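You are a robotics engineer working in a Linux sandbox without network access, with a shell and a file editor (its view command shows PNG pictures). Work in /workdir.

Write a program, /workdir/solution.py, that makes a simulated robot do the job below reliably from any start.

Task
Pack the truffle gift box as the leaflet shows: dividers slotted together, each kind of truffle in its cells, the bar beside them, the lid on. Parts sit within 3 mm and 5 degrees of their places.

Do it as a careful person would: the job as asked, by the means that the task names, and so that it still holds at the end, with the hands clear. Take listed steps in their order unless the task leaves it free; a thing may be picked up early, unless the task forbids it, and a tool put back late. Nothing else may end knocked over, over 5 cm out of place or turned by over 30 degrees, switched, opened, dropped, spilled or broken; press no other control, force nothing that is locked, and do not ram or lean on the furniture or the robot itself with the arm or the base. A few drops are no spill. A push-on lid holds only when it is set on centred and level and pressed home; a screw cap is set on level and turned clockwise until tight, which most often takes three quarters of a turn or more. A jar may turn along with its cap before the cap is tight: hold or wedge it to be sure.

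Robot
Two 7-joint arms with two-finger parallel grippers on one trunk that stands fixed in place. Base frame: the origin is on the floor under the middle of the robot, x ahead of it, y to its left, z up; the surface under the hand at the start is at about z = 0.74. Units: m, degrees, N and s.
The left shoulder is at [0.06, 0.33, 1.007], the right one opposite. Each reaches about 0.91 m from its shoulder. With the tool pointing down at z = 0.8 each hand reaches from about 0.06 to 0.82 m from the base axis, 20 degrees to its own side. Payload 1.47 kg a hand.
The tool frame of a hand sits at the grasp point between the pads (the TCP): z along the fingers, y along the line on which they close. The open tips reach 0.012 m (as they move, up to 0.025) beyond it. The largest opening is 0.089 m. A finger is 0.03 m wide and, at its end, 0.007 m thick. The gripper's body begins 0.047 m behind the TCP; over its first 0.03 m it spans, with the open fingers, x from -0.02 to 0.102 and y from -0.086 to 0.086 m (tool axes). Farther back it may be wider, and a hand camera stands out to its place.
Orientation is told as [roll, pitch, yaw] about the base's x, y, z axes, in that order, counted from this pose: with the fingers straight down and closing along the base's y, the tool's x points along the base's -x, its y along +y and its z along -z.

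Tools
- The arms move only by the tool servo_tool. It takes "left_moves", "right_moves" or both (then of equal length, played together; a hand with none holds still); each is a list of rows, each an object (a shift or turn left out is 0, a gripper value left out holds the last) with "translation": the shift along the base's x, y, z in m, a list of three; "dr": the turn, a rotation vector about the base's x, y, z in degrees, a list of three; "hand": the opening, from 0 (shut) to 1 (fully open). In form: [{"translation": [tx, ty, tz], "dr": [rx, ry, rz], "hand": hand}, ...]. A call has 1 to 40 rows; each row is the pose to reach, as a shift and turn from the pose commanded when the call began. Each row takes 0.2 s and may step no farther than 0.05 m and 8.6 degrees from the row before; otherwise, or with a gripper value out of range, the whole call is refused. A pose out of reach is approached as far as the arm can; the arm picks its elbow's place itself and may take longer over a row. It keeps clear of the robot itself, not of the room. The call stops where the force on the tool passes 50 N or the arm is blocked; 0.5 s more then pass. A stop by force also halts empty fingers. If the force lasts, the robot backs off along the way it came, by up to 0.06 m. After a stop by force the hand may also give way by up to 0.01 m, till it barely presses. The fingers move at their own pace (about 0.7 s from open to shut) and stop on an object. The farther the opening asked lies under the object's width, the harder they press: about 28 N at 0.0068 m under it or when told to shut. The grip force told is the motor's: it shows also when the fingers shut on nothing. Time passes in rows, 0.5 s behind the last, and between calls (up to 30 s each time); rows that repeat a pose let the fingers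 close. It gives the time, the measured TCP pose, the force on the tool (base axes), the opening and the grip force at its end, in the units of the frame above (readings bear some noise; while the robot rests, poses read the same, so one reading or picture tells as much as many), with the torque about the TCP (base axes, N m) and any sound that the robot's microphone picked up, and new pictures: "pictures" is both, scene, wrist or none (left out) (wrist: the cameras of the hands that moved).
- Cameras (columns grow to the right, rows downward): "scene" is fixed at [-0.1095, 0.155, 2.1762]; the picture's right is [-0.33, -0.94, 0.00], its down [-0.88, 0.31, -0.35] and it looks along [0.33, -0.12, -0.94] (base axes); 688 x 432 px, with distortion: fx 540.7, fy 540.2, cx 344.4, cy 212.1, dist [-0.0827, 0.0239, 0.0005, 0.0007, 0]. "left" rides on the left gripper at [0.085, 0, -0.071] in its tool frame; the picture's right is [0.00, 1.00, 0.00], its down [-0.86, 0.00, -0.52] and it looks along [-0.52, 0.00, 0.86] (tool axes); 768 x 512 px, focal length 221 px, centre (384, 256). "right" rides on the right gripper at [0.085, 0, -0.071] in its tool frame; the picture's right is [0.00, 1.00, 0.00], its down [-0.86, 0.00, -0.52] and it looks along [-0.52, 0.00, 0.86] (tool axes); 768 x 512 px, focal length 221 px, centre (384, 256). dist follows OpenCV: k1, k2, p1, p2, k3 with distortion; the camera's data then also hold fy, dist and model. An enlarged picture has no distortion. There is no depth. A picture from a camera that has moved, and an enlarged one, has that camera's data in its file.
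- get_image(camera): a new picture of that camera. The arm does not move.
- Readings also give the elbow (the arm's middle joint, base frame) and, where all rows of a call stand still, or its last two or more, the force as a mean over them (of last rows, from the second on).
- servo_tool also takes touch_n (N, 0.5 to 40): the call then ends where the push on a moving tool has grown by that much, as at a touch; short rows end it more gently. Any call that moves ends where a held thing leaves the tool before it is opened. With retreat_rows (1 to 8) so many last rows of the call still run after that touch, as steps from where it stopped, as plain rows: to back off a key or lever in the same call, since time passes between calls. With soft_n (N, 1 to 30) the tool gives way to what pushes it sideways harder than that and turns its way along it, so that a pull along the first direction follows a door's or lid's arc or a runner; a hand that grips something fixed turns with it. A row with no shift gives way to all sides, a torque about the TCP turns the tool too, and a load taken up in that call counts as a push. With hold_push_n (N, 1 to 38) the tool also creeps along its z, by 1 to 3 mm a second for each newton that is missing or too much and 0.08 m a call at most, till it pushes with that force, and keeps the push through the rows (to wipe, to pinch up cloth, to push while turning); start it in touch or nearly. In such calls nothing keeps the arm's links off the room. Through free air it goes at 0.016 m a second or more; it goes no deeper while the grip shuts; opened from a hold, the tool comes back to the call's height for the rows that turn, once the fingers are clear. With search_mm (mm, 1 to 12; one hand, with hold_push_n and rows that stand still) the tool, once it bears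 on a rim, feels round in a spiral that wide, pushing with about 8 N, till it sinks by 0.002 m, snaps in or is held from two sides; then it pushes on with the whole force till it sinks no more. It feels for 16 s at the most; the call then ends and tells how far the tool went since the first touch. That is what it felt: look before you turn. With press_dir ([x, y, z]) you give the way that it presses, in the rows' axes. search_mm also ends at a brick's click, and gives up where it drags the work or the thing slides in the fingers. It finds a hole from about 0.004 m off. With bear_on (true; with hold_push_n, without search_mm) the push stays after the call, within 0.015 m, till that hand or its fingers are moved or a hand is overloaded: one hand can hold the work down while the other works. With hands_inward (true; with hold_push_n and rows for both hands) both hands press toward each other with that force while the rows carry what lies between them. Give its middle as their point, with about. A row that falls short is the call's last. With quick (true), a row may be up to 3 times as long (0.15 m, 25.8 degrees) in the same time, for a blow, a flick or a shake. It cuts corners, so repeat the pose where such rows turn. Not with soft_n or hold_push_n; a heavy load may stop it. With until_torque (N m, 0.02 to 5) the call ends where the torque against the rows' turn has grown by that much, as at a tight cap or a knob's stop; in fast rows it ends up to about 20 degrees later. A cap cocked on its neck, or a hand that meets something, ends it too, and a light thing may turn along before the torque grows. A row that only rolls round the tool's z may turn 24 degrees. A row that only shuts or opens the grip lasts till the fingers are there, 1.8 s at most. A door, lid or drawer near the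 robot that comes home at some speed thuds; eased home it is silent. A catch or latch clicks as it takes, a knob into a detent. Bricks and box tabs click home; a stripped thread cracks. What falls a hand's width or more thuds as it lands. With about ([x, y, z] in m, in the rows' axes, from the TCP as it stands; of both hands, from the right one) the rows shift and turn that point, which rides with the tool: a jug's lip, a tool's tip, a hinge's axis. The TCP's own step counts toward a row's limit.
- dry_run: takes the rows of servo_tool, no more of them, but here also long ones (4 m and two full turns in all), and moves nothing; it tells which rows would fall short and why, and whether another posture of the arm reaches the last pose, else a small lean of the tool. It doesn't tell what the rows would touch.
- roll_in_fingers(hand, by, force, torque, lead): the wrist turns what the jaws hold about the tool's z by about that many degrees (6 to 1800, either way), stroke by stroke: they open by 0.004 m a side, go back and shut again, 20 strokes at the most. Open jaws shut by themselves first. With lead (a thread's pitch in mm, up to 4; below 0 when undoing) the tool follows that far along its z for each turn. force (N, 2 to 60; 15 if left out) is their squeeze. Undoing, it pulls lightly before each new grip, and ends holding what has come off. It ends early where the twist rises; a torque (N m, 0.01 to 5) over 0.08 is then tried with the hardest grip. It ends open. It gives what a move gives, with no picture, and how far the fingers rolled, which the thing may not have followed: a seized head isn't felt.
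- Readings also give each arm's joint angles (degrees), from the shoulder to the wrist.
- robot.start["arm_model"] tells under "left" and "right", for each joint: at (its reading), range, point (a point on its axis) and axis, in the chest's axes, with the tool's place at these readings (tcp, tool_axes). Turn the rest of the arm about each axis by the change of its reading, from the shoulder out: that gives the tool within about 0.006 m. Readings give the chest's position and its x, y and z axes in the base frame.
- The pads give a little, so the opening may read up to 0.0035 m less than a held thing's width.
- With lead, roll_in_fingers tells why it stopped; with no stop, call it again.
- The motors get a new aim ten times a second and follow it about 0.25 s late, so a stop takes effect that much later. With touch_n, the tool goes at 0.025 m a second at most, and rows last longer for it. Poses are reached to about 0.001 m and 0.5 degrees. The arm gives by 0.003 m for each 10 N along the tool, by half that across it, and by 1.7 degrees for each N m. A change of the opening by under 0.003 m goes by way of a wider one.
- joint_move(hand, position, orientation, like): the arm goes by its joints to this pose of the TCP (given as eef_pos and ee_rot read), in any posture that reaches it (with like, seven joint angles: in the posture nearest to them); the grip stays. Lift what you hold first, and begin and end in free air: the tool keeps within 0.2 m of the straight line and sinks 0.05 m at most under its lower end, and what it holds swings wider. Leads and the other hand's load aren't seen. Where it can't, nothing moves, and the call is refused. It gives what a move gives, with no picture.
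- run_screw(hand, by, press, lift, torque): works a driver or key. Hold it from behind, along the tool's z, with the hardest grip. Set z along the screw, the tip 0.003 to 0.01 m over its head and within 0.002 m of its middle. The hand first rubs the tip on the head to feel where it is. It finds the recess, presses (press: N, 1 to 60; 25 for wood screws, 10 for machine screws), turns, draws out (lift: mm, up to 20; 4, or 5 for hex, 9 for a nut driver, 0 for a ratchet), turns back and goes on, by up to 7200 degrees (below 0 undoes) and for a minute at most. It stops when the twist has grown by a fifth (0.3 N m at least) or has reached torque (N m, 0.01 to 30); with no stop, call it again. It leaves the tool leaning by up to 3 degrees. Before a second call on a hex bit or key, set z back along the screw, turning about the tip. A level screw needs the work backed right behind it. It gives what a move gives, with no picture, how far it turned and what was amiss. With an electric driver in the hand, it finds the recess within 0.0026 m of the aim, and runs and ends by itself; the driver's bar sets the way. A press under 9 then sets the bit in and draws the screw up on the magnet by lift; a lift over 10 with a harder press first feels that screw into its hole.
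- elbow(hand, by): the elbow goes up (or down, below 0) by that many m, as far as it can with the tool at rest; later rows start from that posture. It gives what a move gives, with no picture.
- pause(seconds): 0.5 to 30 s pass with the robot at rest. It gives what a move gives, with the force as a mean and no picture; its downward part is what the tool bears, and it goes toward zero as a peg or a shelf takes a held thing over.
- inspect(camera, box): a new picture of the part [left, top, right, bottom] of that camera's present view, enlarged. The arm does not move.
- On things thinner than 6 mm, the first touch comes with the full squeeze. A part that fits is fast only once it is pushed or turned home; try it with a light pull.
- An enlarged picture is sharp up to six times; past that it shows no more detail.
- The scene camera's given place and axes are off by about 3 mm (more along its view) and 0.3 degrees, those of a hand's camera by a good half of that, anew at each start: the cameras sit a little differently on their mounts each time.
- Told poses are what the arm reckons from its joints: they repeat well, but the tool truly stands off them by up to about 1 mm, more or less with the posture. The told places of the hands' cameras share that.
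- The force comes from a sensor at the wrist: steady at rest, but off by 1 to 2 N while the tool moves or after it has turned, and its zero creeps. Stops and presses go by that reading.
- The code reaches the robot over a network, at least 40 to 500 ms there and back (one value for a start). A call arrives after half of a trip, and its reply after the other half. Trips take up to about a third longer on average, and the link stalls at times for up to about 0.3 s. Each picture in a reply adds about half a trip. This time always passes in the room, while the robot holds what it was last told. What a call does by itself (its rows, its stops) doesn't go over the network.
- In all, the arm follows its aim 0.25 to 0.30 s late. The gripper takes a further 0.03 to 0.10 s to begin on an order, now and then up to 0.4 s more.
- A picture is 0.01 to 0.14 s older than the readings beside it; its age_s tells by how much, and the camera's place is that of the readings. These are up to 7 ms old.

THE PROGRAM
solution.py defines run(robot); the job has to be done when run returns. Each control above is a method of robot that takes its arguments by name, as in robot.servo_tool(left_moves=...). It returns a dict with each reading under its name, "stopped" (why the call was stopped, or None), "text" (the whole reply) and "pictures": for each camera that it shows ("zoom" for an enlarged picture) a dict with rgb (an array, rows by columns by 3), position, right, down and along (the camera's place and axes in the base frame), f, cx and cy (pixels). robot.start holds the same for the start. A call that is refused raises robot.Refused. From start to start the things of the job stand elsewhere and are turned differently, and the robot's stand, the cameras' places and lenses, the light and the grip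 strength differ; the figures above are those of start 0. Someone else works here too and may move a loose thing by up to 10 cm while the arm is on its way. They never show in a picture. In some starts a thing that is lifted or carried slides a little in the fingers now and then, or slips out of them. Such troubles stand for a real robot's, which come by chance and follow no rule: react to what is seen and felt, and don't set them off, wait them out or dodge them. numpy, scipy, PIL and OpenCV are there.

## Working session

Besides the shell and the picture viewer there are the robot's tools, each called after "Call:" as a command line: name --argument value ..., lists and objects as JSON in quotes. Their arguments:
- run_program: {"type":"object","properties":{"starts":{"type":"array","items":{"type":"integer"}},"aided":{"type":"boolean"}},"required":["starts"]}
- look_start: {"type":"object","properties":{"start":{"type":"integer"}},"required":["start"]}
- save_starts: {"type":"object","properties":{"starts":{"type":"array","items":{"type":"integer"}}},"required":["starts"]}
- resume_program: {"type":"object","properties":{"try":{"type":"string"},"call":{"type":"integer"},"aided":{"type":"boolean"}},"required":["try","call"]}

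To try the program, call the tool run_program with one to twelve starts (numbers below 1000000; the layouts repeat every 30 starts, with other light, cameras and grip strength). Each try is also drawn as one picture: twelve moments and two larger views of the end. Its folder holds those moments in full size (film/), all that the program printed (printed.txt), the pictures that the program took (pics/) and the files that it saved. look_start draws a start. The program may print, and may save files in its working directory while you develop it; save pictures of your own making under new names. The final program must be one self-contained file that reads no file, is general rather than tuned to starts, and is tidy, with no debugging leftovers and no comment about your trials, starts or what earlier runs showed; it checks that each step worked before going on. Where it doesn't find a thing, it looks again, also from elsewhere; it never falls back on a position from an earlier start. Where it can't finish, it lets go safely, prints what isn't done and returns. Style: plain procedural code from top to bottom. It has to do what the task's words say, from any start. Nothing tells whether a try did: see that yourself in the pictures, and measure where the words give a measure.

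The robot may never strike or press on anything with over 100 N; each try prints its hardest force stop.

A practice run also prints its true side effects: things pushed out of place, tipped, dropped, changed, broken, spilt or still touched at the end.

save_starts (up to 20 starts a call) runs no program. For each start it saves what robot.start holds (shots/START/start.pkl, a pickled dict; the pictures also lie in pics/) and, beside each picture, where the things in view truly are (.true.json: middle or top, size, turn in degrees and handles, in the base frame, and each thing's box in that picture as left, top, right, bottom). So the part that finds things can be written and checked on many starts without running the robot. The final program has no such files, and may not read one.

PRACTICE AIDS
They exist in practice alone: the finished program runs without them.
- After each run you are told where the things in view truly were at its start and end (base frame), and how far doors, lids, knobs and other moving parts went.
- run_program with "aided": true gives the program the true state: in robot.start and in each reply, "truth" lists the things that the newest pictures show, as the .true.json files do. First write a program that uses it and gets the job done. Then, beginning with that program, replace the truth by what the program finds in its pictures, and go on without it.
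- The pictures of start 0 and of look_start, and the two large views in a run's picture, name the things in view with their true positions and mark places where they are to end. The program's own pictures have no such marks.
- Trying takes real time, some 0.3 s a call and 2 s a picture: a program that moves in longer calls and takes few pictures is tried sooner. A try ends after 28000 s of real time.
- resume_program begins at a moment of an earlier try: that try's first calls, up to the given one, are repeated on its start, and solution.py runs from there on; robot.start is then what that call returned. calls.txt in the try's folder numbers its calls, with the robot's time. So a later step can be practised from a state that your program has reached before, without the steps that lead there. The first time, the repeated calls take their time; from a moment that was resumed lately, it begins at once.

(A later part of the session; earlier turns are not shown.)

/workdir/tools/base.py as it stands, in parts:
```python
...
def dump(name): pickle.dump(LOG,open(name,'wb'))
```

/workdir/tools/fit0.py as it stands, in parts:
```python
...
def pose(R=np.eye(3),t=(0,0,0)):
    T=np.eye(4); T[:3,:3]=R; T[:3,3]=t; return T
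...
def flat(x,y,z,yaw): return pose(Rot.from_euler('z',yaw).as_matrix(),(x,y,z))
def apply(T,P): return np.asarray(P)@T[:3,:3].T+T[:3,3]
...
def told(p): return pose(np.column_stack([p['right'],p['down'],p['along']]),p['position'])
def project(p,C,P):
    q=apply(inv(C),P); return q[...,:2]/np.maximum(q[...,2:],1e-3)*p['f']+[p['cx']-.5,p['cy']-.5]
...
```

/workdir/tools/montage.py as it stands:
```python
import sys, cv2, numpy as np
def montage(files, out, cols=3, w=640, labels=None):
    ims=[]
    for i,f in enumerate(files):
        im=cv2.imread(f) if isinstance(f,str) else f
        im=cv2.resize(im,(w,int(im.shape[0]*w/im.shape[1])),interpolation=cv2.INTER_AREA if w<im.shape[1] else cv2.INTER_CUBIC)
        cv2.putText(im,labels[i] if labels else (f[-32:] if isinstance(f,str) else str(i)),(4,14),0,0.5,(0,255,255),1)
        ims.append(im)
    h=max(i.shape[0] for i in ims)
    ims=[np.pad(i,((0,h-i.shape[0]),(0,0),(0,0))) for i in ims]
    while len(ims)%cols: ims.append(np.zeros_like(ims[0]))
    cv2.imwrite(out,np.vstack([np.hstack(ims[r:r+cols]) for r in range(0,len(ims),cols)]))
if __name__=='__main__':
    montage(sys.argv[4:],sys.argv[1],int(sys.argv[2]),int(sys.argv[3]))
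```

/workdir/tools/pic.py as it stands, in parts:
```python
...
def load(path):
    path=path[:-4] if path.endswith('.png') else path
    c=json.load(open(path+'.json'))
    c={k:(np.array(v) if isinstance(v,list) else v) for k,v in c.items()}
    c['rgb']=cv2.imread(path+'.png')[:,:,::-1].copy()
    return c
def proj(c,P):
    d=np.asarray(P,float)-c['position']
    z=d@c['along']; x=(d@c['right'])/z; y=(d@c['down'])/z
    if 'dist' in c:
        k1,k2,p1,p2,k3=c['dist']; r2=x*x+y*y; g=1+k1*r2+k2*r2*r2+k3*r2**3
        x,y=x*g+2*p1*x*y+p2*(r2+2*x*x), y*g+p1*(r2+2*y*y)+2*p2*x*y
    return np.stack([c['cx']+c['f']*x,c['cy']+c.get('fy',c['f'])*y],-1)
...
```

View /workdir/view/a.png

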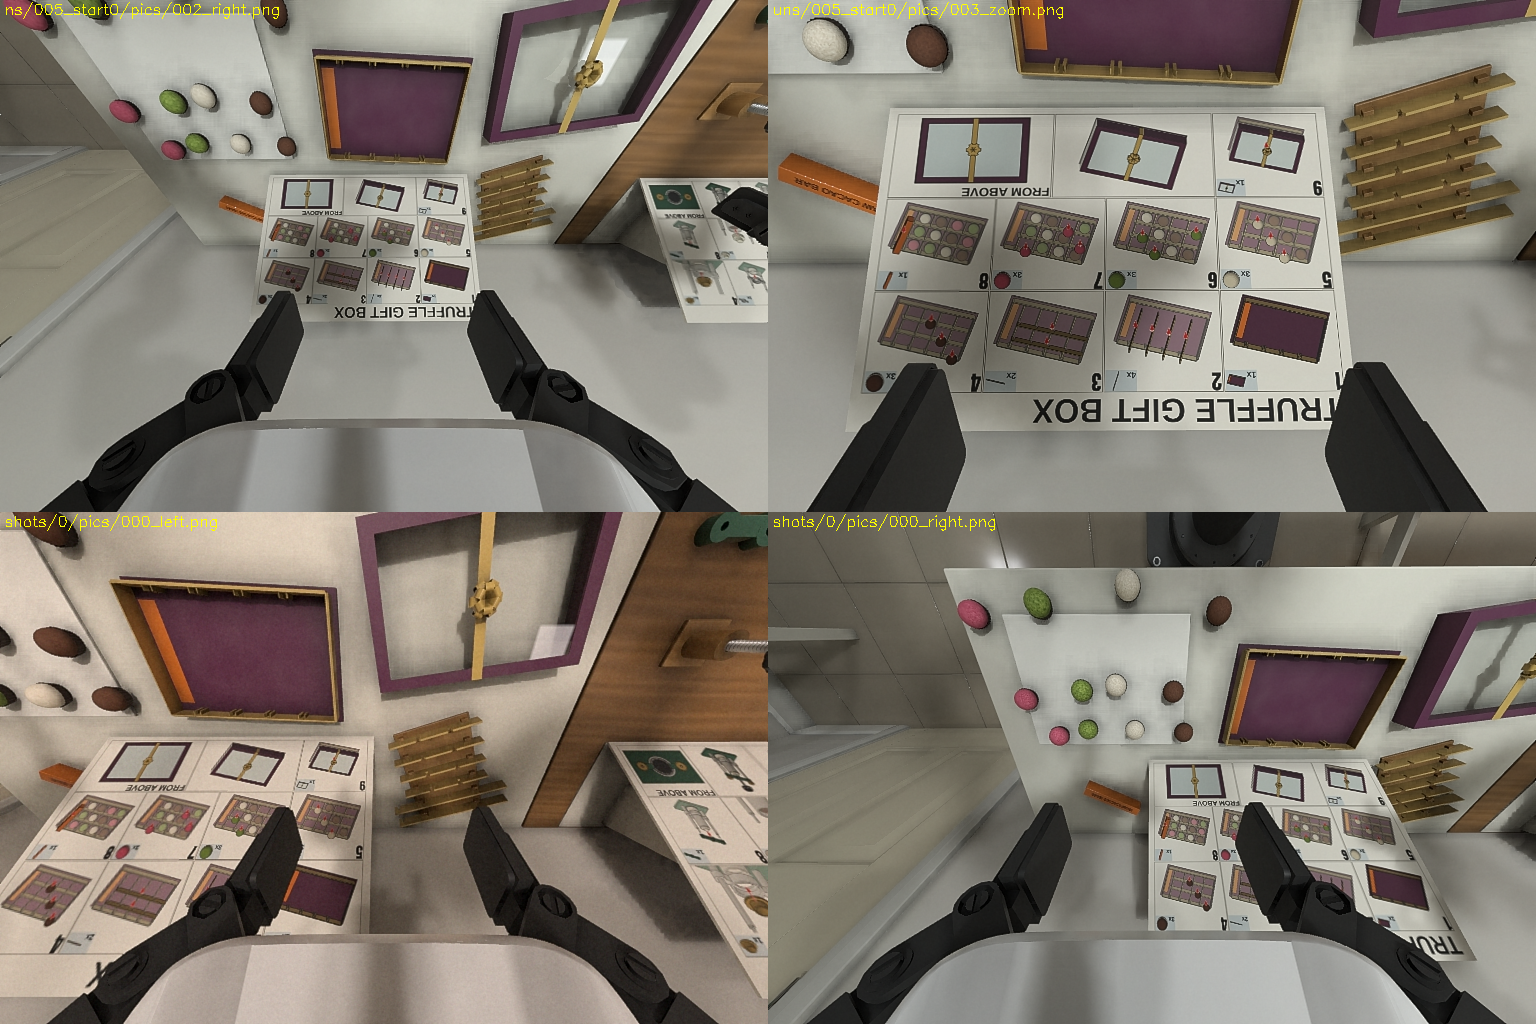

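```bash
cd /workdir && python3 -c "
import pickle,numpy as np
for s in range(30):
    d=pickle.load(open(f'shots/{s}/start.pkl','rb'))
    print(s,d['left_eef_pos'],d['left_ee_rot'],np.round(d['left_joint angles']).astype(int).tolist(),d['right_eef_pos'],np.round(d['right_joint angles']).astype(int).tolist(),d['chest position'][2])
print(d.keys()); print(d['arm_model']['left'])
"
```

```text
0 [0.4856, 0.222, 0.9992] [0.1, -0.1, 0.0] [95, -26, -70, 118, -25, 73, -145] [0.4145, -0.2064, 1.0481] [80, -33, -47, 123, -24, 82, -138] 1.0069
1 [0.3303, 0.625, 1.044] [-0.1, 0.0, 0.0] [-56, -15, 7, 120, 2, 75, 131] [0.4376, -0.1503, 0.9907] [84, -18, -52, 124, -16, 68, -142] 1.007
2 [0.4214, 0.192, 1.0631] [0.0, 0.0, 0.1] [38, -19, -15, 119, -5, 79, -155] [0.4088, -0.2178, 1.0845] [80, -35, -45, 118, -24, 89, -139] 1.0069
3 [0.3853, 0.2567, 1.0861] [0.0, 0.1, 0.1] [50, -32, -27, 123, -14, 86, -152] [0.4369, -0.1529, 1.0056] [83, -20, -52, 122, -16, 71, -141] 1.0069
4 [0.4338, 0.1605, 1.0005] [0.1, 0.0, -0.2] [39, -13, -14, 124, -3, 68, -153] [0.4331, -0.2595, 1.0518] [90, -47, -55, 120, -37, 91, -135] 1.007
5 [0.4327, 0.1644, 1.0506] [0.1, 0.0, 0.1] [40, -14, -14, 118, -4, 76, -153] [0.4215, -0.1915, 1.0289] [81, -30, -49, 124, -22, 78, -139] 1.0069
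6 [0.3751, 0.1123, 1.0818] [0.0, 0.0, 0.1] [61, -20, -21, 117, -7, 82, -138] [0.5365, -0.2186, 0.9921] [-64, 32, 92, 108, -33, 76, -142] 1.007
7 [0.3343, 0.6221, 1.0126] [0.0, 0.0, 0.0] [-43, -15, -3, 125, -1, 70, 134] [0.4383, -0.1482, 1.0147] [83, -19, -51, 120, -15, 72, -142] 1.0071
8 [0.4124, 0.3014, 1.0847] [0.1, 0.0, -0.2] [80, -46, -48, 118, -33, 96, -142] [0.4623, -0.0221, 1.0451] [27, 5, 11, 98, -1, 77, -142] 1.0069
9 [0.4892, 0.2131, 0.9948] [0.1, 0.0, 0.0] [103, -32, -74, 117, -32, 76, -140] [0.4217, -0.1911, 1.0598] [82, -30, -48, 119, -22, 83, -139] 1.007
10 [0.4297, 0.1723, 1.0497] [-0.1, 0.0, 0.2] [40, -16, -14, 119, -4, 76, -153] [0.5481, -0.2801, 1.0147] [-72, 26, 91, 105, -26, 77, -154] 1.0071
11 [0.4623, 0.43, 1.0558] [0.0, 0.0, 0.0] [-78, -24, 53, 115, 19, 80, 149] [0.453, -0.0955, 1.0068] [30, -4, 0, 114, 0, 69, -149] 1.0069
12 [0.4423, 0.136, 1.0387] [0.0, 0.1, 0.1] [47, -10, -18, 116, -3, 74, -150] [0.4311, -0.1691, 1.0461] [85, -25, -51, 118, -20, 79, -139] 1.0072
13 [0.5451, 0.3275, 1.0224] [0.0, -0.1, 0.1] [104, -40, -81, 104, -39, 85, -150] [0.445, -0.1276, 0.9837] [41, -7, -13, 122, -2, 65, -151] 1.007
14 [0.5523, 0.3262, 1.0093] [0.0, -0.1, 0.1] [107, -45, -81, 103, -45, 87, -147] [0.4268, -0.18, 1.0792] [83, -27, -48, 114, -20, 85, -140] 1.0071
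15 [0.4359, 0.28, 1.0447] [0.0, 0.1, 0.0] [29, -20, -18, 124, -6, 76, -166] [0.4343, -0.1608, 1.0325] [83, -22, -50, 119, -17, 76, -141] 1.007
16 [0.3637, 0.1448, 1.0853] [0.0, 0.0, 0.0] [61, -26, -23, 120, -10, 84, -138] [0.4367, -0.1514, 1.0566] [86, -21, -51, 114, -17, 80, -140] 1.0071
17 [0.4299, 0.1718, 0.9972] [0.0, 0.0, 0.0] [39, -14, -14, 126, -4, 68, -154] [0.4702, -0.2384, 0.9863] [76, -20, -58, 124, -18, 68, -152] 1.0068
18 [0.3803, 0.2638, 1.0718] [0.1, -0.1, 0.2] [81, -50, -44, 125, -32, 95, -133] [0.3875, -0.0597, 1.0493] [36, -11, 4, 115, 1, 76, -141] 1.0071
19 [0.44, 0.3021, 1.0551] [0.0, 0.0, 0.0] [68, -33, -49, 120, -24, 83, -153] [0.444, -0.1306, 1.0554] [56, -10, -26, 112, -4, 77, -149] 1.0071
20 [0.4128, 0.2089, 1.0462] [0.0, 0.1, 0.0] [38, -21, -16, 124, -6, 77, -156] [0.4404, -0.1423, 1.0368] [83, -18, -50, 116, -14, 76, -142] 1.0069
21 [0.4423, 0.6767, 1.0256] [0.0, 0.0, 0.0] [-14, 8, -30, 98, 4, 74, 135] [0.4891, -0.2666, 0.978] [83, -21, -67, 122, -21, 68, -155] 1.007
22 [0.3555, 0.6005, 1.0441] [0.0, 0.0, 0.0] [-52, -15, 8, 120, 2, 75, 136] [0.4244, -0.1853, 1.0066] [82, -28, -51, 126, -22, 73, -139] 1.007
23 [0.3806, 0.2634, 1.0852] [0.0, 0.0, 0.0] [59, -37, -33, 124, -19, 89, -148] [0.4528, -0.0963, 0.9873] [30, -3, 1, 117, 0, 66, -149] 1.0069
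24 [0.4045, 0.2248, 1.0569] [-0.2, -0.1, 0.0] [37, -24, -16, 125, -7, 79, -157] [0.4871, -0.1899, 0.9907] [26, -5, -8, 118, -1, 66, -161] 1.007
25 [0.4353, 0.1586, 1.0418] [0.0, 0.0, 0.1] [40, -13, -14, 118, -3, 75, -152] [0.4455, -0.233, 1.0616] [96, -43, -58, 115, -36, 91, -134] 1.007
26 [0.4228, 0.1893, 1.0644] [0.1, 0.0, 0.2] [38, -18, -15, 119, -5, 79, -154] [0.4321, -0.1652, 1.0136] [83, -23, -51, 123, -18, 73, -140] 1.0068
27 [0.3986, 0.3037, 1.0485] [0.0, -0.1, 0.0] [29, -29, -19, 129, -9, 79, -166] [0.381, -0.0903, 1.0682] [46, -16, -8, 116, -2, 79, -141] 1.007
28 [0.4913, 0.2099, 0.9947] [0.0, 0.0, 0.0] [104, -31, -74, 116, -31, 75, -140] [0.4464, -0.1229, 1.0512] [43, -8, -14, 112, -2, 76, -150] 1.0071
29 [0.3917, 0.2458, 1.0854] [0.0, 0.0, 0.0] [60, -33, -33, 122, -17, 87, -148] [0.4536, -0.0928, 1.0152] [26, -4, 6, 113, 0, 71, -149] 1.007
dict_keys(['stopped', 'text', 'time', 'left_eef_pos', 'left_ee_rot', 'left_wrist_force', 'left_ft_torque', 'left_width', 'left_grip_force', 'left_joint angles', 'left_elbow', 'right_eef_pos', 'right_ee_rot', 'right_wrist_force', 'right_ft_torque', 'right_width', 'right_grip_force', 'right_joint angles', 'right_elbow', 'chest position', 'chest axes', 'pictures', 'arm_model'])
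{'at': [59.95, -33.27, -33.08, 121.91, -17.44, 87.05, -147.75], 'range': [[-175.0, 175.0], [-116.0, 118.0], [-175.0, 175.0], [-3.0, 181.0], [-175.0, 175.0], [-95.0, 178.0], [-175.0, 175.0]], 'point': [[0.06, 0.33, 0.0], [0.06, 0.33, 0.0], [-0.0205, 0.4691, 0.245], [0.0227, 0.4516, 0.2691], [0.3275, 0.2864, 0.3252], [0.3275, 0.2864, 0.3252], [0.3917, 0.2458, 0.2282]], 'axis': [[0.0, 0.0, -1.0], [0.8656, 0.5007, 0.0], [0.2747, -0.4749, -0.8361], [0.4969, 0.8145, -0.2994], [-0.844, 0.5339, 0.0517], [0.5346, 0.8451, -0.0001], [0.0003, -0.0001, 1.0]], 'slides': [False, False, False, False, False, False, False], 'tcp': [0.3916, 0.2458, 0.0784], 'tool_axes': [[-1.0, 0.0011, 0.0003], [0.0011, 1.0, 0.0001], [-0.0003, 0.0001, -1.0]]}
```

```bash
cd /workdir && cat > tools/leaf30.py <<'E'
import sys,pickle,json; sys.path.insert(0,'tools')
from fit0 import *
from pic import load
from montage import montage
from scipy.optimize import minimize
def frame(x,y,yaw,lean=30):
    a=np.radians(lean); R=np.array([[0,np.sin(a),-np.cos(a)],[-1,0,0],[0,np.cos(a),np.sin(a)]])
    return flat(x,y,.742,np.radians(yaw))@pose(R)
def tex(p,T,res=.002,xr=(-.21,.21),yr=(0,.3)):
    X,Y=np.meshgrid(np.arange(xr[0],xr[1],res),np.arange(yr[1],yr[0],-res))
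    uv=project(p,told(p),apply(T,np.dstack([X,Y,0*X]))).astype(np.float32)
    im=cv2.remap(p['rgb'],uv[...,0],uv[...,1],cv2.INTER_LINEAR)
    ok=(uv[...,0]>0)&(uv[...,0]<767)&(uv[...,1]>0)&(uv[...,1]<(410 if p['f']<300 else 511))
    return im,ok
ref=load('runs/005_start0/pics/003_zoom')
t,_=tex(ref,frame(.539,-.0065,0))
def hp(im,s):
    g=np.log(im.mean(2)+20).astype(np.float32); return np.clip(cv2.GaussianBlur(g,(0,0),s)-cv2.GaussianBlur(g,(0,0),s*4),-.25,.25)
out=[];res={}
for s in range(30):
    best=None
    for h in ('left','right'):
        p=load(f'shots/{s}/pics/000_{h}'); T=hp(t,1.5)
        for x in np.arange(.48,.74,.008):
            im,ok=tex(p,frame(x,0,0),xr=(-.55,.4))
            m=cv2.matchTemplate(hp(im,1.5)*ok,T,cv2.TM_CCOEFF_NORMED)[0]; k=m.argmax()
            if best is None or m[k]>best[0]: best=(m[k],h,x,-(-.55+k*.002+.21),p)
    _,h,x,y,p=best
    def cost(v):
        im,ok=tex(p,frame(v[0]/100,v[1]/100,v[2],v[3])); a=hp(im,1)*ok; b=hp(t,1)*ok; return -(a*b).sum()/np.sqrt((a*a).sum()*(b*b).sum())
    r=minimize(cost,[x*100,y*100,0,30],method='Powell',options=dict(xtol=.02,ftol=1e-3)); v=r.x
    th=json.load(open(f'shots/{s}/pics/000_scene.true.json'))['things']; b=[q for q in th if q['name']=='gift box']
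    print(s,h,round(-r.fun,2),np.round(v,1),b and (b[0]['centre'],b[0]['yaw']))
    res[s]=v
    out.append(tex(p,frame(v[0]/100,v[1]/100,v[2],v[3]),.0004,(0.0,.21),(.09,.185))[0][:,:,::-1].copy())
montage(out,'view/a.png',4,400,[str(s) for s in range(30)])
pickle.dump(res,open('view/leaf.pkl','wb'))
cv2.imwrite('view/b.png',tex(ref,frame(.539,-.0065,0),.0004,(-.225,.225),(-.01,.315))[0][:,:,::-1])
E
python3 tools/leaf30.py
```

```text
0 right 0.8 [53.8 -0.5  0.  30. ] ([0.428, 0.042, 0.753], -92.0)
1 left 0.85 [66.2  5.9  0.9 29.5] ([0.511, 0.088, 0.753], -104.0)
2 left 0.68 [65.1  2.5 -2.  30. ] ([0.489, 0.024, 0.753], -84.0)
3 left 0.73 [55.3  4.9 -0.8 29.7] ([0.401, 0.095, 0.753], 3.0)
4 right 0.66 [55.1  1.7  0.6 29.3] ([0.431, 0.003, 0.753], -86.0)
5 left 0.78 [54.6  1.1 -0.8 30.2] ([0.391, 0.03, 0.753], 77.0)
6 left 0.71 [59.6  1.4  1.  31.5] ([0.484, -0.005, 0.753], -91.0)
7 left 0.86 [70.1  4.8 -0.2 30.4] ([0.525, 0.092, 0.753], -95.0)
8 left 0.73 [60.2 17.3 -2.3 31.2] ([0.46, 0.193, 0.753], -81.0)
9 right 0.67 [65.   1.1 -0.9 30. ] ([0.517, 0.026, 0.753], -95.0)
10 left 0.79 [55.3  1.3 -0.5 29.6] ([0.402, 0.019, 0.753], -109.0)
11 right 0.82 [54.4 16.4  0.4 30.1] ([0.433, 0.165, 0.753], -90.0)
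12 left 0.65 [64.9  1.3 -0.8 31.8] ([0.511, 0.044, 0.753], -86.0)
13 left 0.79 [58.8 11.4 -0.8 30.3] ([0.463, 0.121, 0.753], -95.0)
14 right 0.69 [54.7  4.4  1.7 29.3] ([0.389, 0.056, 0.753], 98.0)
15 left 0.76 [55.1  5.9 -0.7 29.6] ([0.424, 0.073, 0.753], -90.0)
16 right 0.77 [60.   1.2 -0.6 30.3] ([0.454, 0.044, 0.753], -89.0)
17 left 0.79 [55.3  1.2 -0.3 30.5] ([0.408, 0.022, 0.753], -78.0)
18 left 0.7 [60.2 11.9 -2.4 29. ] ([0.48, 0.129, 0.753], -85.0)
19 left 0.65 [70.  11.  -1.1 29.8] ([0.546, 0.081, 0.753], 180.0)
20 left 0.66 [64.9  5.9 -0.7 30.4] ([0.529, 0.106, 0.753], -90.0)
21 left 0.89 [70.   0.1  1.3 29.9] ([0.554, 0.043, 0.753], -82.0)
22 left 0.87 [70.1  1.  -0.2 30.4] ([0.553, 0.037, 0.753], -99.0)
23 left 0.72 [54.8 11.1 -2.1 31.6] ([0.398, 0.123, 0.753], -87.0)
24 right 0.79 [60.2  6.4 -0.7 29.6] ([0.468, 0.068, 0.753], -83.0)
25 left 0.75 [55.1  1.  -0.6 29.2] ([0.422, 0.025, 0.753], 104.0)
26 left 0.73 [59.9  4.6 -0.1 30.5] ([0.476, 0.082, 0.753], -86.0)
27 left 0.63 [65.1 13.  -2.8 30.2] ([0.487, 0.123, 0.753], -83.0)
28 right 0.71 [59.8  6.5 -0.6 29.3] ([0.452, 0.053, 0.753], -99.0)
29 left 0.75 [60.4  6.5 -0.4 30.3] ([0.443, 0.084, 0.753], -109.0)
```

View /workdir/view/a.png

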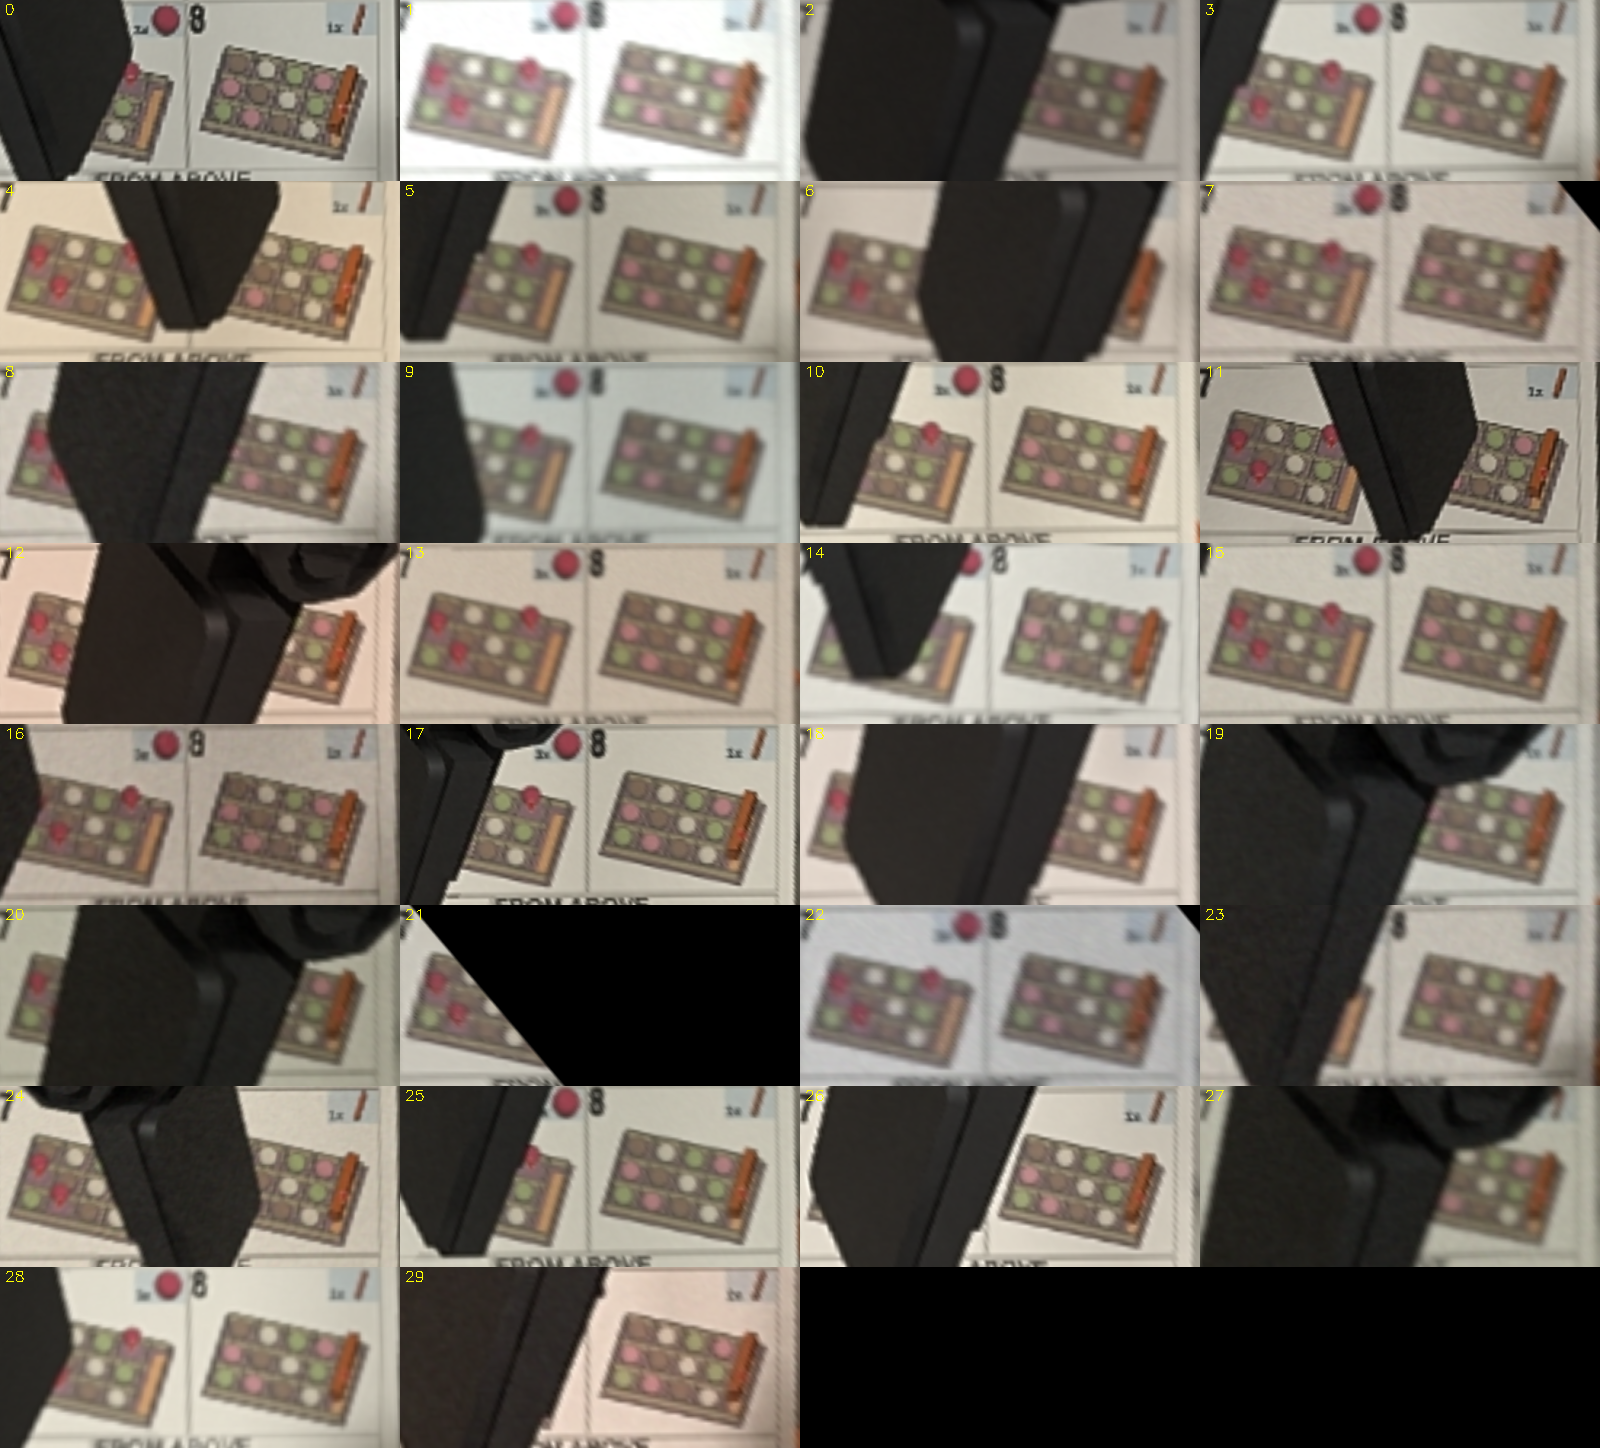

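View /workdir/view/b.png

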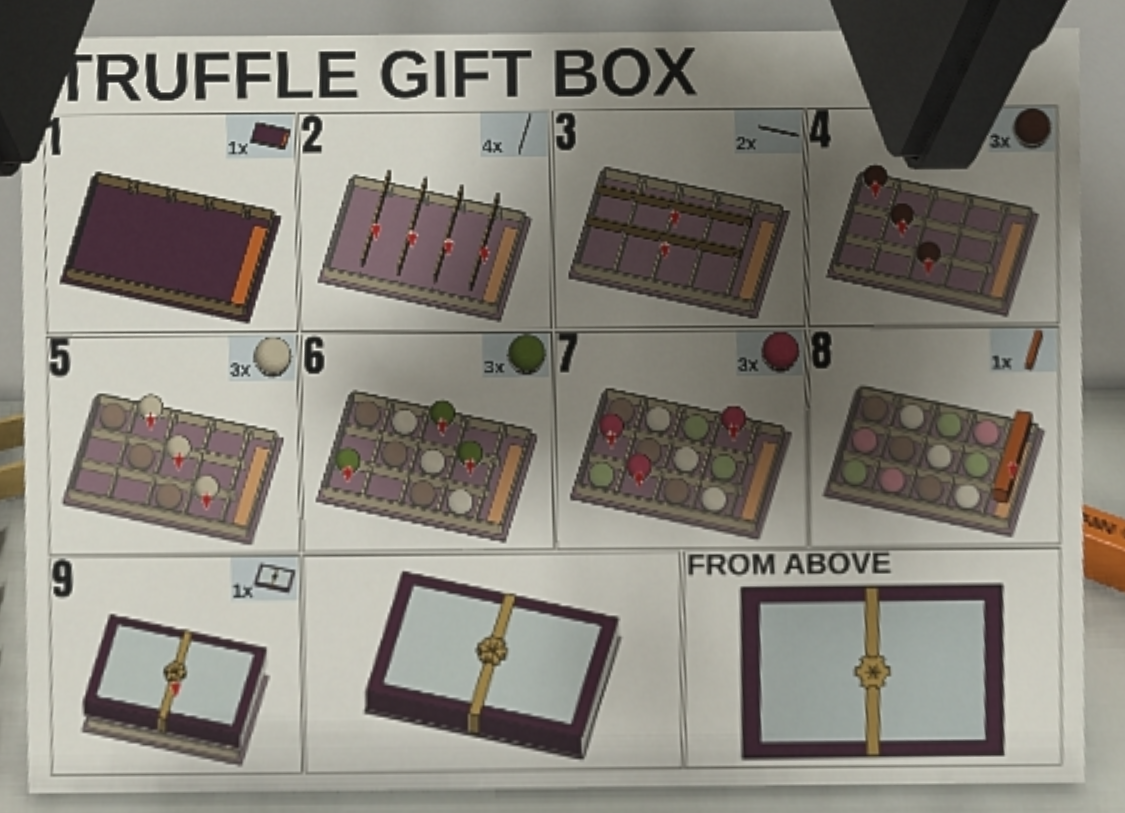

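```bash
cd /workdir && python3 -c "
import sys,pickle; sys.path.insert(0,'tools')
from montage import montage
M=pickle.load(open('runs/007_start0/log.pkl','rb'))
montage([M[i]['rgb'][:,:,::-1].copy() for i in (0,2,3,6,7,8)],'view/a.png',3,520)
import json,numpy as np
print(sorted({t['foot_top_z'][0] for s in range(30) for t in json.load(open(f'shots/{s}/pics/000_scene.true.json'))['things'] if 'box' in t['name']}))
T=[t for s in range(30) for c in ('scene',) for t in json.load(open(f'shots/{s}/pics/000_{c}.true.json'))['things'] if 'truffle' in t['name']]
print(len(T),sorted([t['tilt'] for t in T if t['tilt']>0])); C=np.array([t['centre'] for t in T]); print(C.min(0),C.max(0),np.unique(C[:,2],return_counts=True))
ds=[]
for s in range(30):
    C=np.array([t['centre'] for t in json.load(open(f'shots/{s}/pics/000_scene.true.json'))['things'] if 'truffle' in t['name']])
    D=np.linalg.norm(C[:,None,:2]-C[None,:,:2],axis=2)+np.eye(len(C)); ds.append(round(D.min(),3))
print(sorted(ds))
"
```

```text
[0.74]
270 [15, 16, 16, 16, 17, 17, 17, 17, 17, 17, 17, 18, 18, 19, 19, 19, 19, 21, 21, 74, 74, 74, 74, 74, 74, 74, 74, 74, 74, 74, 90, 149, 149]
[ 0.275 -0.364  0.756] [0.711 0.021 0.762] (array([0.756, 0.759, 0.76 , 0.762]), array([ 49,  13,   6, 202]))
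[np.float64(0.047), np.float64(0.049), np.float64(0.051), np.float64(0.051), np.float64(0.052), np.float64(0.053), np.float64(0.053), np.float64(0.053), np.float64(0.054), np.float64(0.055), np.float64(0.055), np.float64(0.055), np.float64(0.055), np.float64(0.056), np.float64(0.056), np.float64(0.059), np.float64(0.06), np.float64(0.061), np.float64(0.062), np.float64(0.063), np.float64(0.064), np.float64(0.064), np.float64(0.064), np.float64(0.064), np.float64(0.064), np.float64(0.064), np.float64(0.064), np.float64(0.064), np.float64(0.064), np.float64(0.065)]
```

View /workdir/view/a.png

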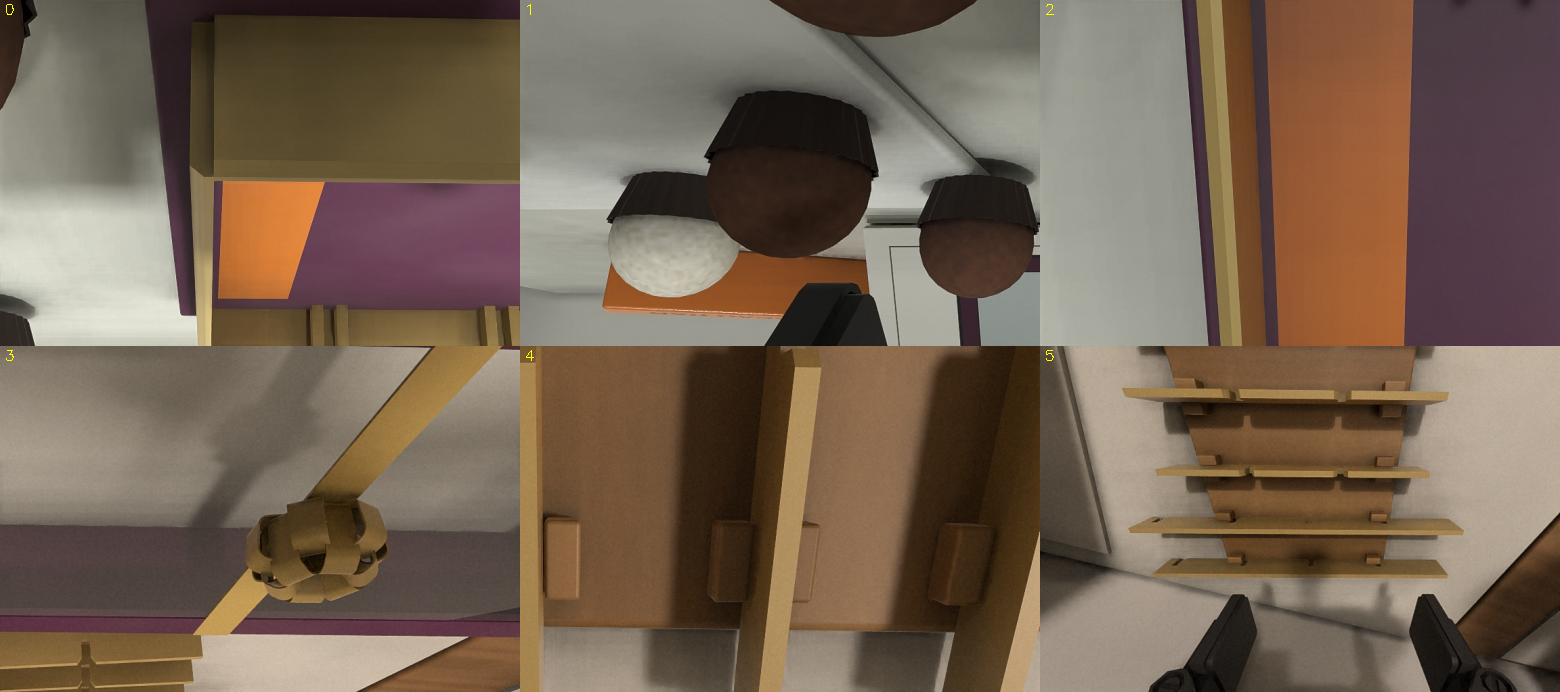

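```bash
cd /workdir && cat > tools/lying.py <<'E'
import sys,pickle,json; sys.path.insert(0,'tools')
from pic import *
from montage import montage
seen={}
for s in range(30):
    for c in ('scene','right','left'):
        for t in json.load(open(f'shots/{s}/pics/000_{c}.true.json'))['things']:
            if 'truffle' in t['name'] and t['tilt']>30: seen[(s,tuple(t['centre']))]=t
ims=[];lab=[]
for (s,c),t in seen.items():
    print(s,t['name'],c,t['tilt'],t['yaw'],t['foot_top_z'])
    p=load(f'shots/{s}/pics/000_right'); u,v=proj(p,c)
    ims.append(cv2.resize(cv2.getRectSubPix(p['rgb'],(70,70),(float(u),float(v))),(280,280),interpolation=cv2.INTER_CUBIC)[:,:,::-1].copy()); lab.append(f"{s} {t['tilt']}")
montage(ims,'view/a.png',5,280,lab)
E
python3 tools/lying.py
```

```text
2 cocoa truffle (0.561, -0.129, 0.756) 74 -23.0 [0.729, 0.783]
5 cocoa truffle (0.321, -0.155, 0.756) 74 6.0 [0.732, 0.78]
6 pistachio truffle (0.581, -0.327, 0.756) 74 -133.0 [0.732, 0.78]
8 coconut truffle (0.557, -0.09, 0.756) 74 92.0 [0.732, 0.78]
10 pistachio truffle (0.55, -0.348, 0.756) 149 -169.0 [0.732, 0.78]
11 cocoa truffle (0.409, 0.021, 0.756) 74 -16.0 [0.732, 0.78]
11 pistachio truffle (0.28, -0.189, 0.756) 74 -142.0 [0.732, 0.78]
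14 cocoa truffle (0.286, -0.156, 0.756) 74 -70.0 [0.729, 0.783]
22 cocoa truffle (0.686, -0.195, 0.756) 90 -93.0 [0.733, 0.78]
22 pistachio truffle (0.678, -0.338, 0.756) 74 -76.0 [0.732, 0.78]
23 coconut truffle (0.535, -0.164, 0.756) 74 123.0 [0.732, 0.78]
25 coconut truffle (0.283, -0.228, 0.756) 74 93.0 [0.732, 0.78]
26 pistachio truffle (0.324, -0.232, 0.756) 149 -135.0 [0.73, 0.782]
29 cocoa truffle (0.449, -0.078, 0.756) 74 -53.0 [0.732, 0.78]
```

View /workdir/view/a.png

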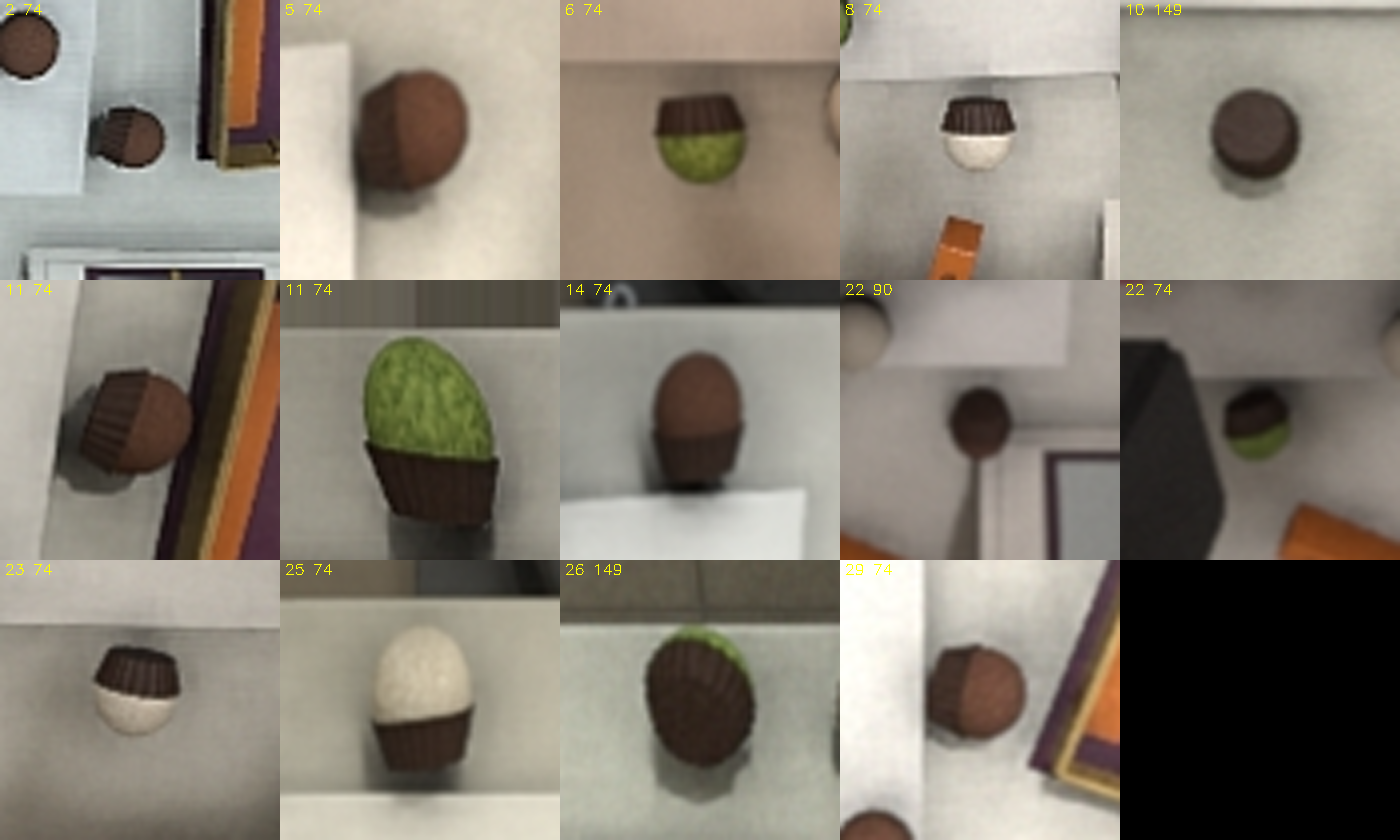

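```bash
cd /workdir && mkdir -p parts drv && cat > parts/10_base.py <<'E'
import itertools
from types import SimpleNamespace

import cv2
import numpy as np
from scipy.spatial.transform import Rotation

inv = np.linalg.inv
norm = np.linalg.norm
state = SimpleNamespace()


class Stuck(Exception):
    """The job cannot go on."""


# ---------------------------------------------------------------- poses

DOWN = np.diag([-1.0, 1.0, -1.0])
UP = np.array([0.0, 0.0, 1.0])


def pose(axes=np.eye(3), place=(0, 0, 0)):
    result = np.eye(4)
    result[:3, :3] = axes
    result[:3, 3] = place
    return result


def shift(x=0.0, y=0.0, z=0.0):
    return pose(place=(x, y, z))


def turn(axis, degrees):
    return pose(Rotation.from_euler(axis, degrees, degrees=True).as_matrix())


def twist(step):
    return pose(Rotation.from_rotvec(step[3:]).as_matrix(), step[:3])


def apply(frame, points):
    return np.asarray(points) @ frame[:3, :3].T + frame[:3, 3]


def unit(vector):
    return vector / (norm(vector, axis=-1, keepdims=True) + 1e-12)


def wrap(degrees, period=360):
    return (degrees + period / 2) % period - period / 2


def heading(vector):
    return np.degrees(np.arctan2(vector[1], vector[0]))


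def tilt_of(axis):
    return np.degrees(np.arccos(np.clip(axis[2], -1, 1)))


def lean_to(axis):
    """The shortest turn that takes the vertical to this axis, as a rotation vector."""
    return unit(np.cross(UP, axis)) * np.radians(tilt_of(axis))


def difference(a, b):
    """Distance in metres and angle in degrees between two poses."""
    angle = Rotation.from_matrix(a[:3, :3].T @ b[:3, :3]).magnitude()
    return norm(a[:3, 3] - b[:3, 3]), np.degrees(angle)


def tool_at(place, yaw, pitch=0.0):
    """A tool pose with the fingers down; a positive pitch raises the camera's side."""
    return shift(*place) @ turn('z', yaw) @ turn('y', pitch) @ pose(DOWN)
E
cat > parts/20_motion.py <<'E'


# ---------------------------------------------------------------- moving the arms

SHOULDER = {'left': np.array([0.06, 0.33, 1.007]), 'right': np.array([0.06, -0.33, 1.007])}
FULL_OPENING = 0.0888


def reading(hand, name):
    return np.array(state.reply[f'{hand}_{name}'])


def tool(hand):
    axes = Rotation.from_euler('xyz', reading(hand, 'ee_rot'), degrees=True).as_matrix()
    return pose(axes @ DOWN, reading(hand, 'eef_pos'))


def bearing(hand, place):
    return heading(place - SHOULDER[hand])


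def yaw_and_lean(frame):
    lean = lean_to(-frame[:3, 2])
    upright = Rotation.from_rotvec(-lean).as_matrix() @ frame[:3, :3] @ DOWN
    return heading(upright[:, 0]), lean


def wrist_angle(hand, frame):
    """The tool's yaw counted from one stop of the last joint; the other stop is near 360."""
    return (yaw_and_lean(frame)[0] - bearing(hand, frame[:3, 3])) % 360


def rows_for(hand, poses):
    start = state.aim[hand]
    return [{'translation': (p[:3, 3] - start[:3, 3]).tolist(),
             'dr': Rotation.from_matrix(p[:3, :3] @ start[:3, :3].T).as_rotvec(degrees=True).tolist()}
            for p in poses]


def servo(hand, poses, opening=None, **options):
    """Plays the poses and keeps track of the commanded one; True if the last was reached."""
    rows = rows_for(hand, poses)
    if opening is not None:
        for row in rows:
            row['hand'] = float(np.clip(opening / FULL_OPENING, 0, 1))
    state.reply = state.robot.servo_tool(**{hand + '_moves': rows}, **options)
    distance, angle = difference(tool(hand), poses[-1])
    reached = not state.reply['stopped'] and distance < 0.004 and angle < 3
    state.aim[hand] = poses[-1] if reached else tool(hand)
    return reached


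def path(hand, start, goal, step, wound):
    """Poses along the straight line, turning the way that keeps the last joint off its stops."""
    yaw0, lean0 = yaw_and_lean(start)
    yaw1, lean1 = yaw_and_lean(goal)
    sweep = wrap(yaw1 - yaw0)
    swing = wrap(bearing(hand, goal[:3, 3]) - bearing(hand, start[:3, 3]))
    if not 0 < wound + sweep - swing < 360:
        sweep -= 360 * np.floor((wound + sweep - swing) / 360)
    turning = np.hypot(sweep, np.degrees(norm(lean1 - lean0)))
    count = int(max(norm(goal[:3, 3] - start[:3, 3]) / step, turning / 7.5)) + 1
    poses = []
    for part in np.arange(1, count + 1) / count:
        axes = Rotation.from_rotvec(lean0 + part * (lean1 - lean0)).as_matrix()
        place = start[:3, 3] + part * (goal[:3, 3] - start[:3, 3])
        poses.append(pose(axes, place) @ tool_at((0, 0, 0), yaw0 + part * sweep))
    return poses


def wound_now(hand):
    joint = reading(hand, 'joint angles')[6]
    by_joint = 180 + (joint if hand == 'left' else -joint)
    return by_joint + wrap(wrist_angle(hand, state.aim[hand]) - by_joint)


def move(hand, goal, step=0.04, opening=None, **options):
    poses = path(hand, state.aim[hand], goal, step, wound_now(hand))
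    size = 22 if difference(state.aim[hand], goal)[1] > 30 or len(poses) > 22 and step > 0.01 else 39
    for first in range(0, len(poses), size):
        last = [goal] if first + size >= len(poses) else []
        if not servo(hand, poses[first:first + size] + last, opening, **options):
            return False
    return True


def set_fingers(hand, opening):
    servo(hand, [state.aim[hand]] * 2, opening)
    return float(reading(hand, 'width'))


def reachable(hand, goal):
    poses = path(hand, state.aim[hand], goal, 0.1, wound_now(hand))
    rows = rows_for(hand, poses[::-1][::3][::-1])
    return state.robot.dry_run(**{hand + '_moves': rows})['text']


def take_posture(hand, goal):
    """Goes to a pose in free air with the elbow up, in the plane of the arm."""
    joint = wrist_angle(hand, goal) - 180
    swing = bearing(hand, goal[:3, 3])
    like = [-swing, -15, 0, 110, 0, 80, joint] if hand == 'left' else [swing, -15, 0, 110, 0, 80, -joint]
    angles = Rotation.from_matrix(goal[:3, :3] @ DOWN).as_euler('xyz', degrees=True)
    state.reply = state.robot.joint_move(hand=hand, position=goal[:3, 3].tolist(),
                                         orientation=angles.tolist(), like=[float(j) for j in like])
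    state.aim[hand] = tool(hand)
E
cat > drv/dev.py <<'E'


import pickle
np.set_printoptions(suppress=True, linewidth=160, precision=4)
LOG = []
def dev_begin(robot):
    state.robot = robot; state.reply = robot.start
    state.aim = {h: tool(h) for h in ('left', 'right')}
def dev_show(tag, h):
    r = state.reply
    print(tag, r[h+'_eef_pos'], r[h+'_ee_rot'], 'F', r[h+'_wrist_force'], 'w', r[h+'_width'], r[h+'_grip_force'], 'j', np.round(r[h+'_joint angles']).astype(int).tolist(), r['stopped'] or '')
def dev_snap(h, box=None, tag=''):
    r = state.robot.inspect(camera=h, box=box) if box else state.robot.get_image(camera=h)
    p = dict(r['pictures']['zoom' if box else h]); p['hand'] = h; p['tag'] = tag; p['truth'] = r.get('truth')
    p['state'] = {a: b for a, b in state.reply.items() if a not in ('pictures', 'text', 'truth', 'arm_model')}
    LOG.append(p); return p
def dev_dump(): pickle.dump(LOG, open('log.pkl', 'wb'))
E
cat > drv/e1.py <<'E'
def run(robot):
    dev_begin(robot)
    take_posture('left', tool_at((0.42,0.2,1.05),270)); dev_show('post','left')
    take_posture('right', tool_at((0.42,-0.2,1.05),90)); dev_show('post','right')
    print(reachable('left', tool_at((0.42,0.12,0.87),270)))
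    print(reachable('left', tool_at((0.92,0.32,0.87),270)))
    move('left', tool_at((0.42,0.12,0.87),270)); dev_show('l','left')
    move('right', tool_at((0.42,-0.12,0.95),90,-62)); dev_show('r','right')
    for w in (0.0888,0.045,0.03,0.0):
        set_fingers('left',w); dev_snap('right',[234,30,534,230],'front')
    dev_snap('right',None,'front')
    move('left', tool_at((0.42,0.12,0.87),180)); dev_snap('right',[234,30,534,230],'side'); dev_snap('right',None,'side')
    move('right', tool_at((0.42,-0.25,1.0),90))
    move('left', tool_at((0.295,0.04,0.87),0)); dev_show('l','left')
    for w in (0,0.01,0.02,0.03,0.04,0.05,0.06,0.075,0.0888):
        set_fingers('left',w)
        move('left', tool_at((0.295,0.04,0.772-w*0.1),0))
        move('left', tool_at((0.295,0.04,0.745),0),0.001,touch_n=3); dev_show('touch','left')
        if w in (0,0.03):
            servo('left',[state.aim['left']]*3); dev_show(' rest','left')
        a=state.aim['left']
        move('left', shift(z=0.01)@a); print('   aim err', (tool('left')-state.aim['left'])[:3,3]*1000)
    print(state.reply['text'])
    move('left', tool_at((0.35,0.1,0.9),0))
    dev_dump()
E
cat > build.sh <<'E'
#!/bin/bash
# usage: build.sh [driver ...]
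cd /workdir; cat parts/*.py > solution.py
for d in "$@"; do cat drv/$d.py >> solution.py; done
python3 -m py_compile solution.py && wc -l solution.py
E
chmod +x build.sh; ./build.sh dev e1
```

```text
223 solution.py
```

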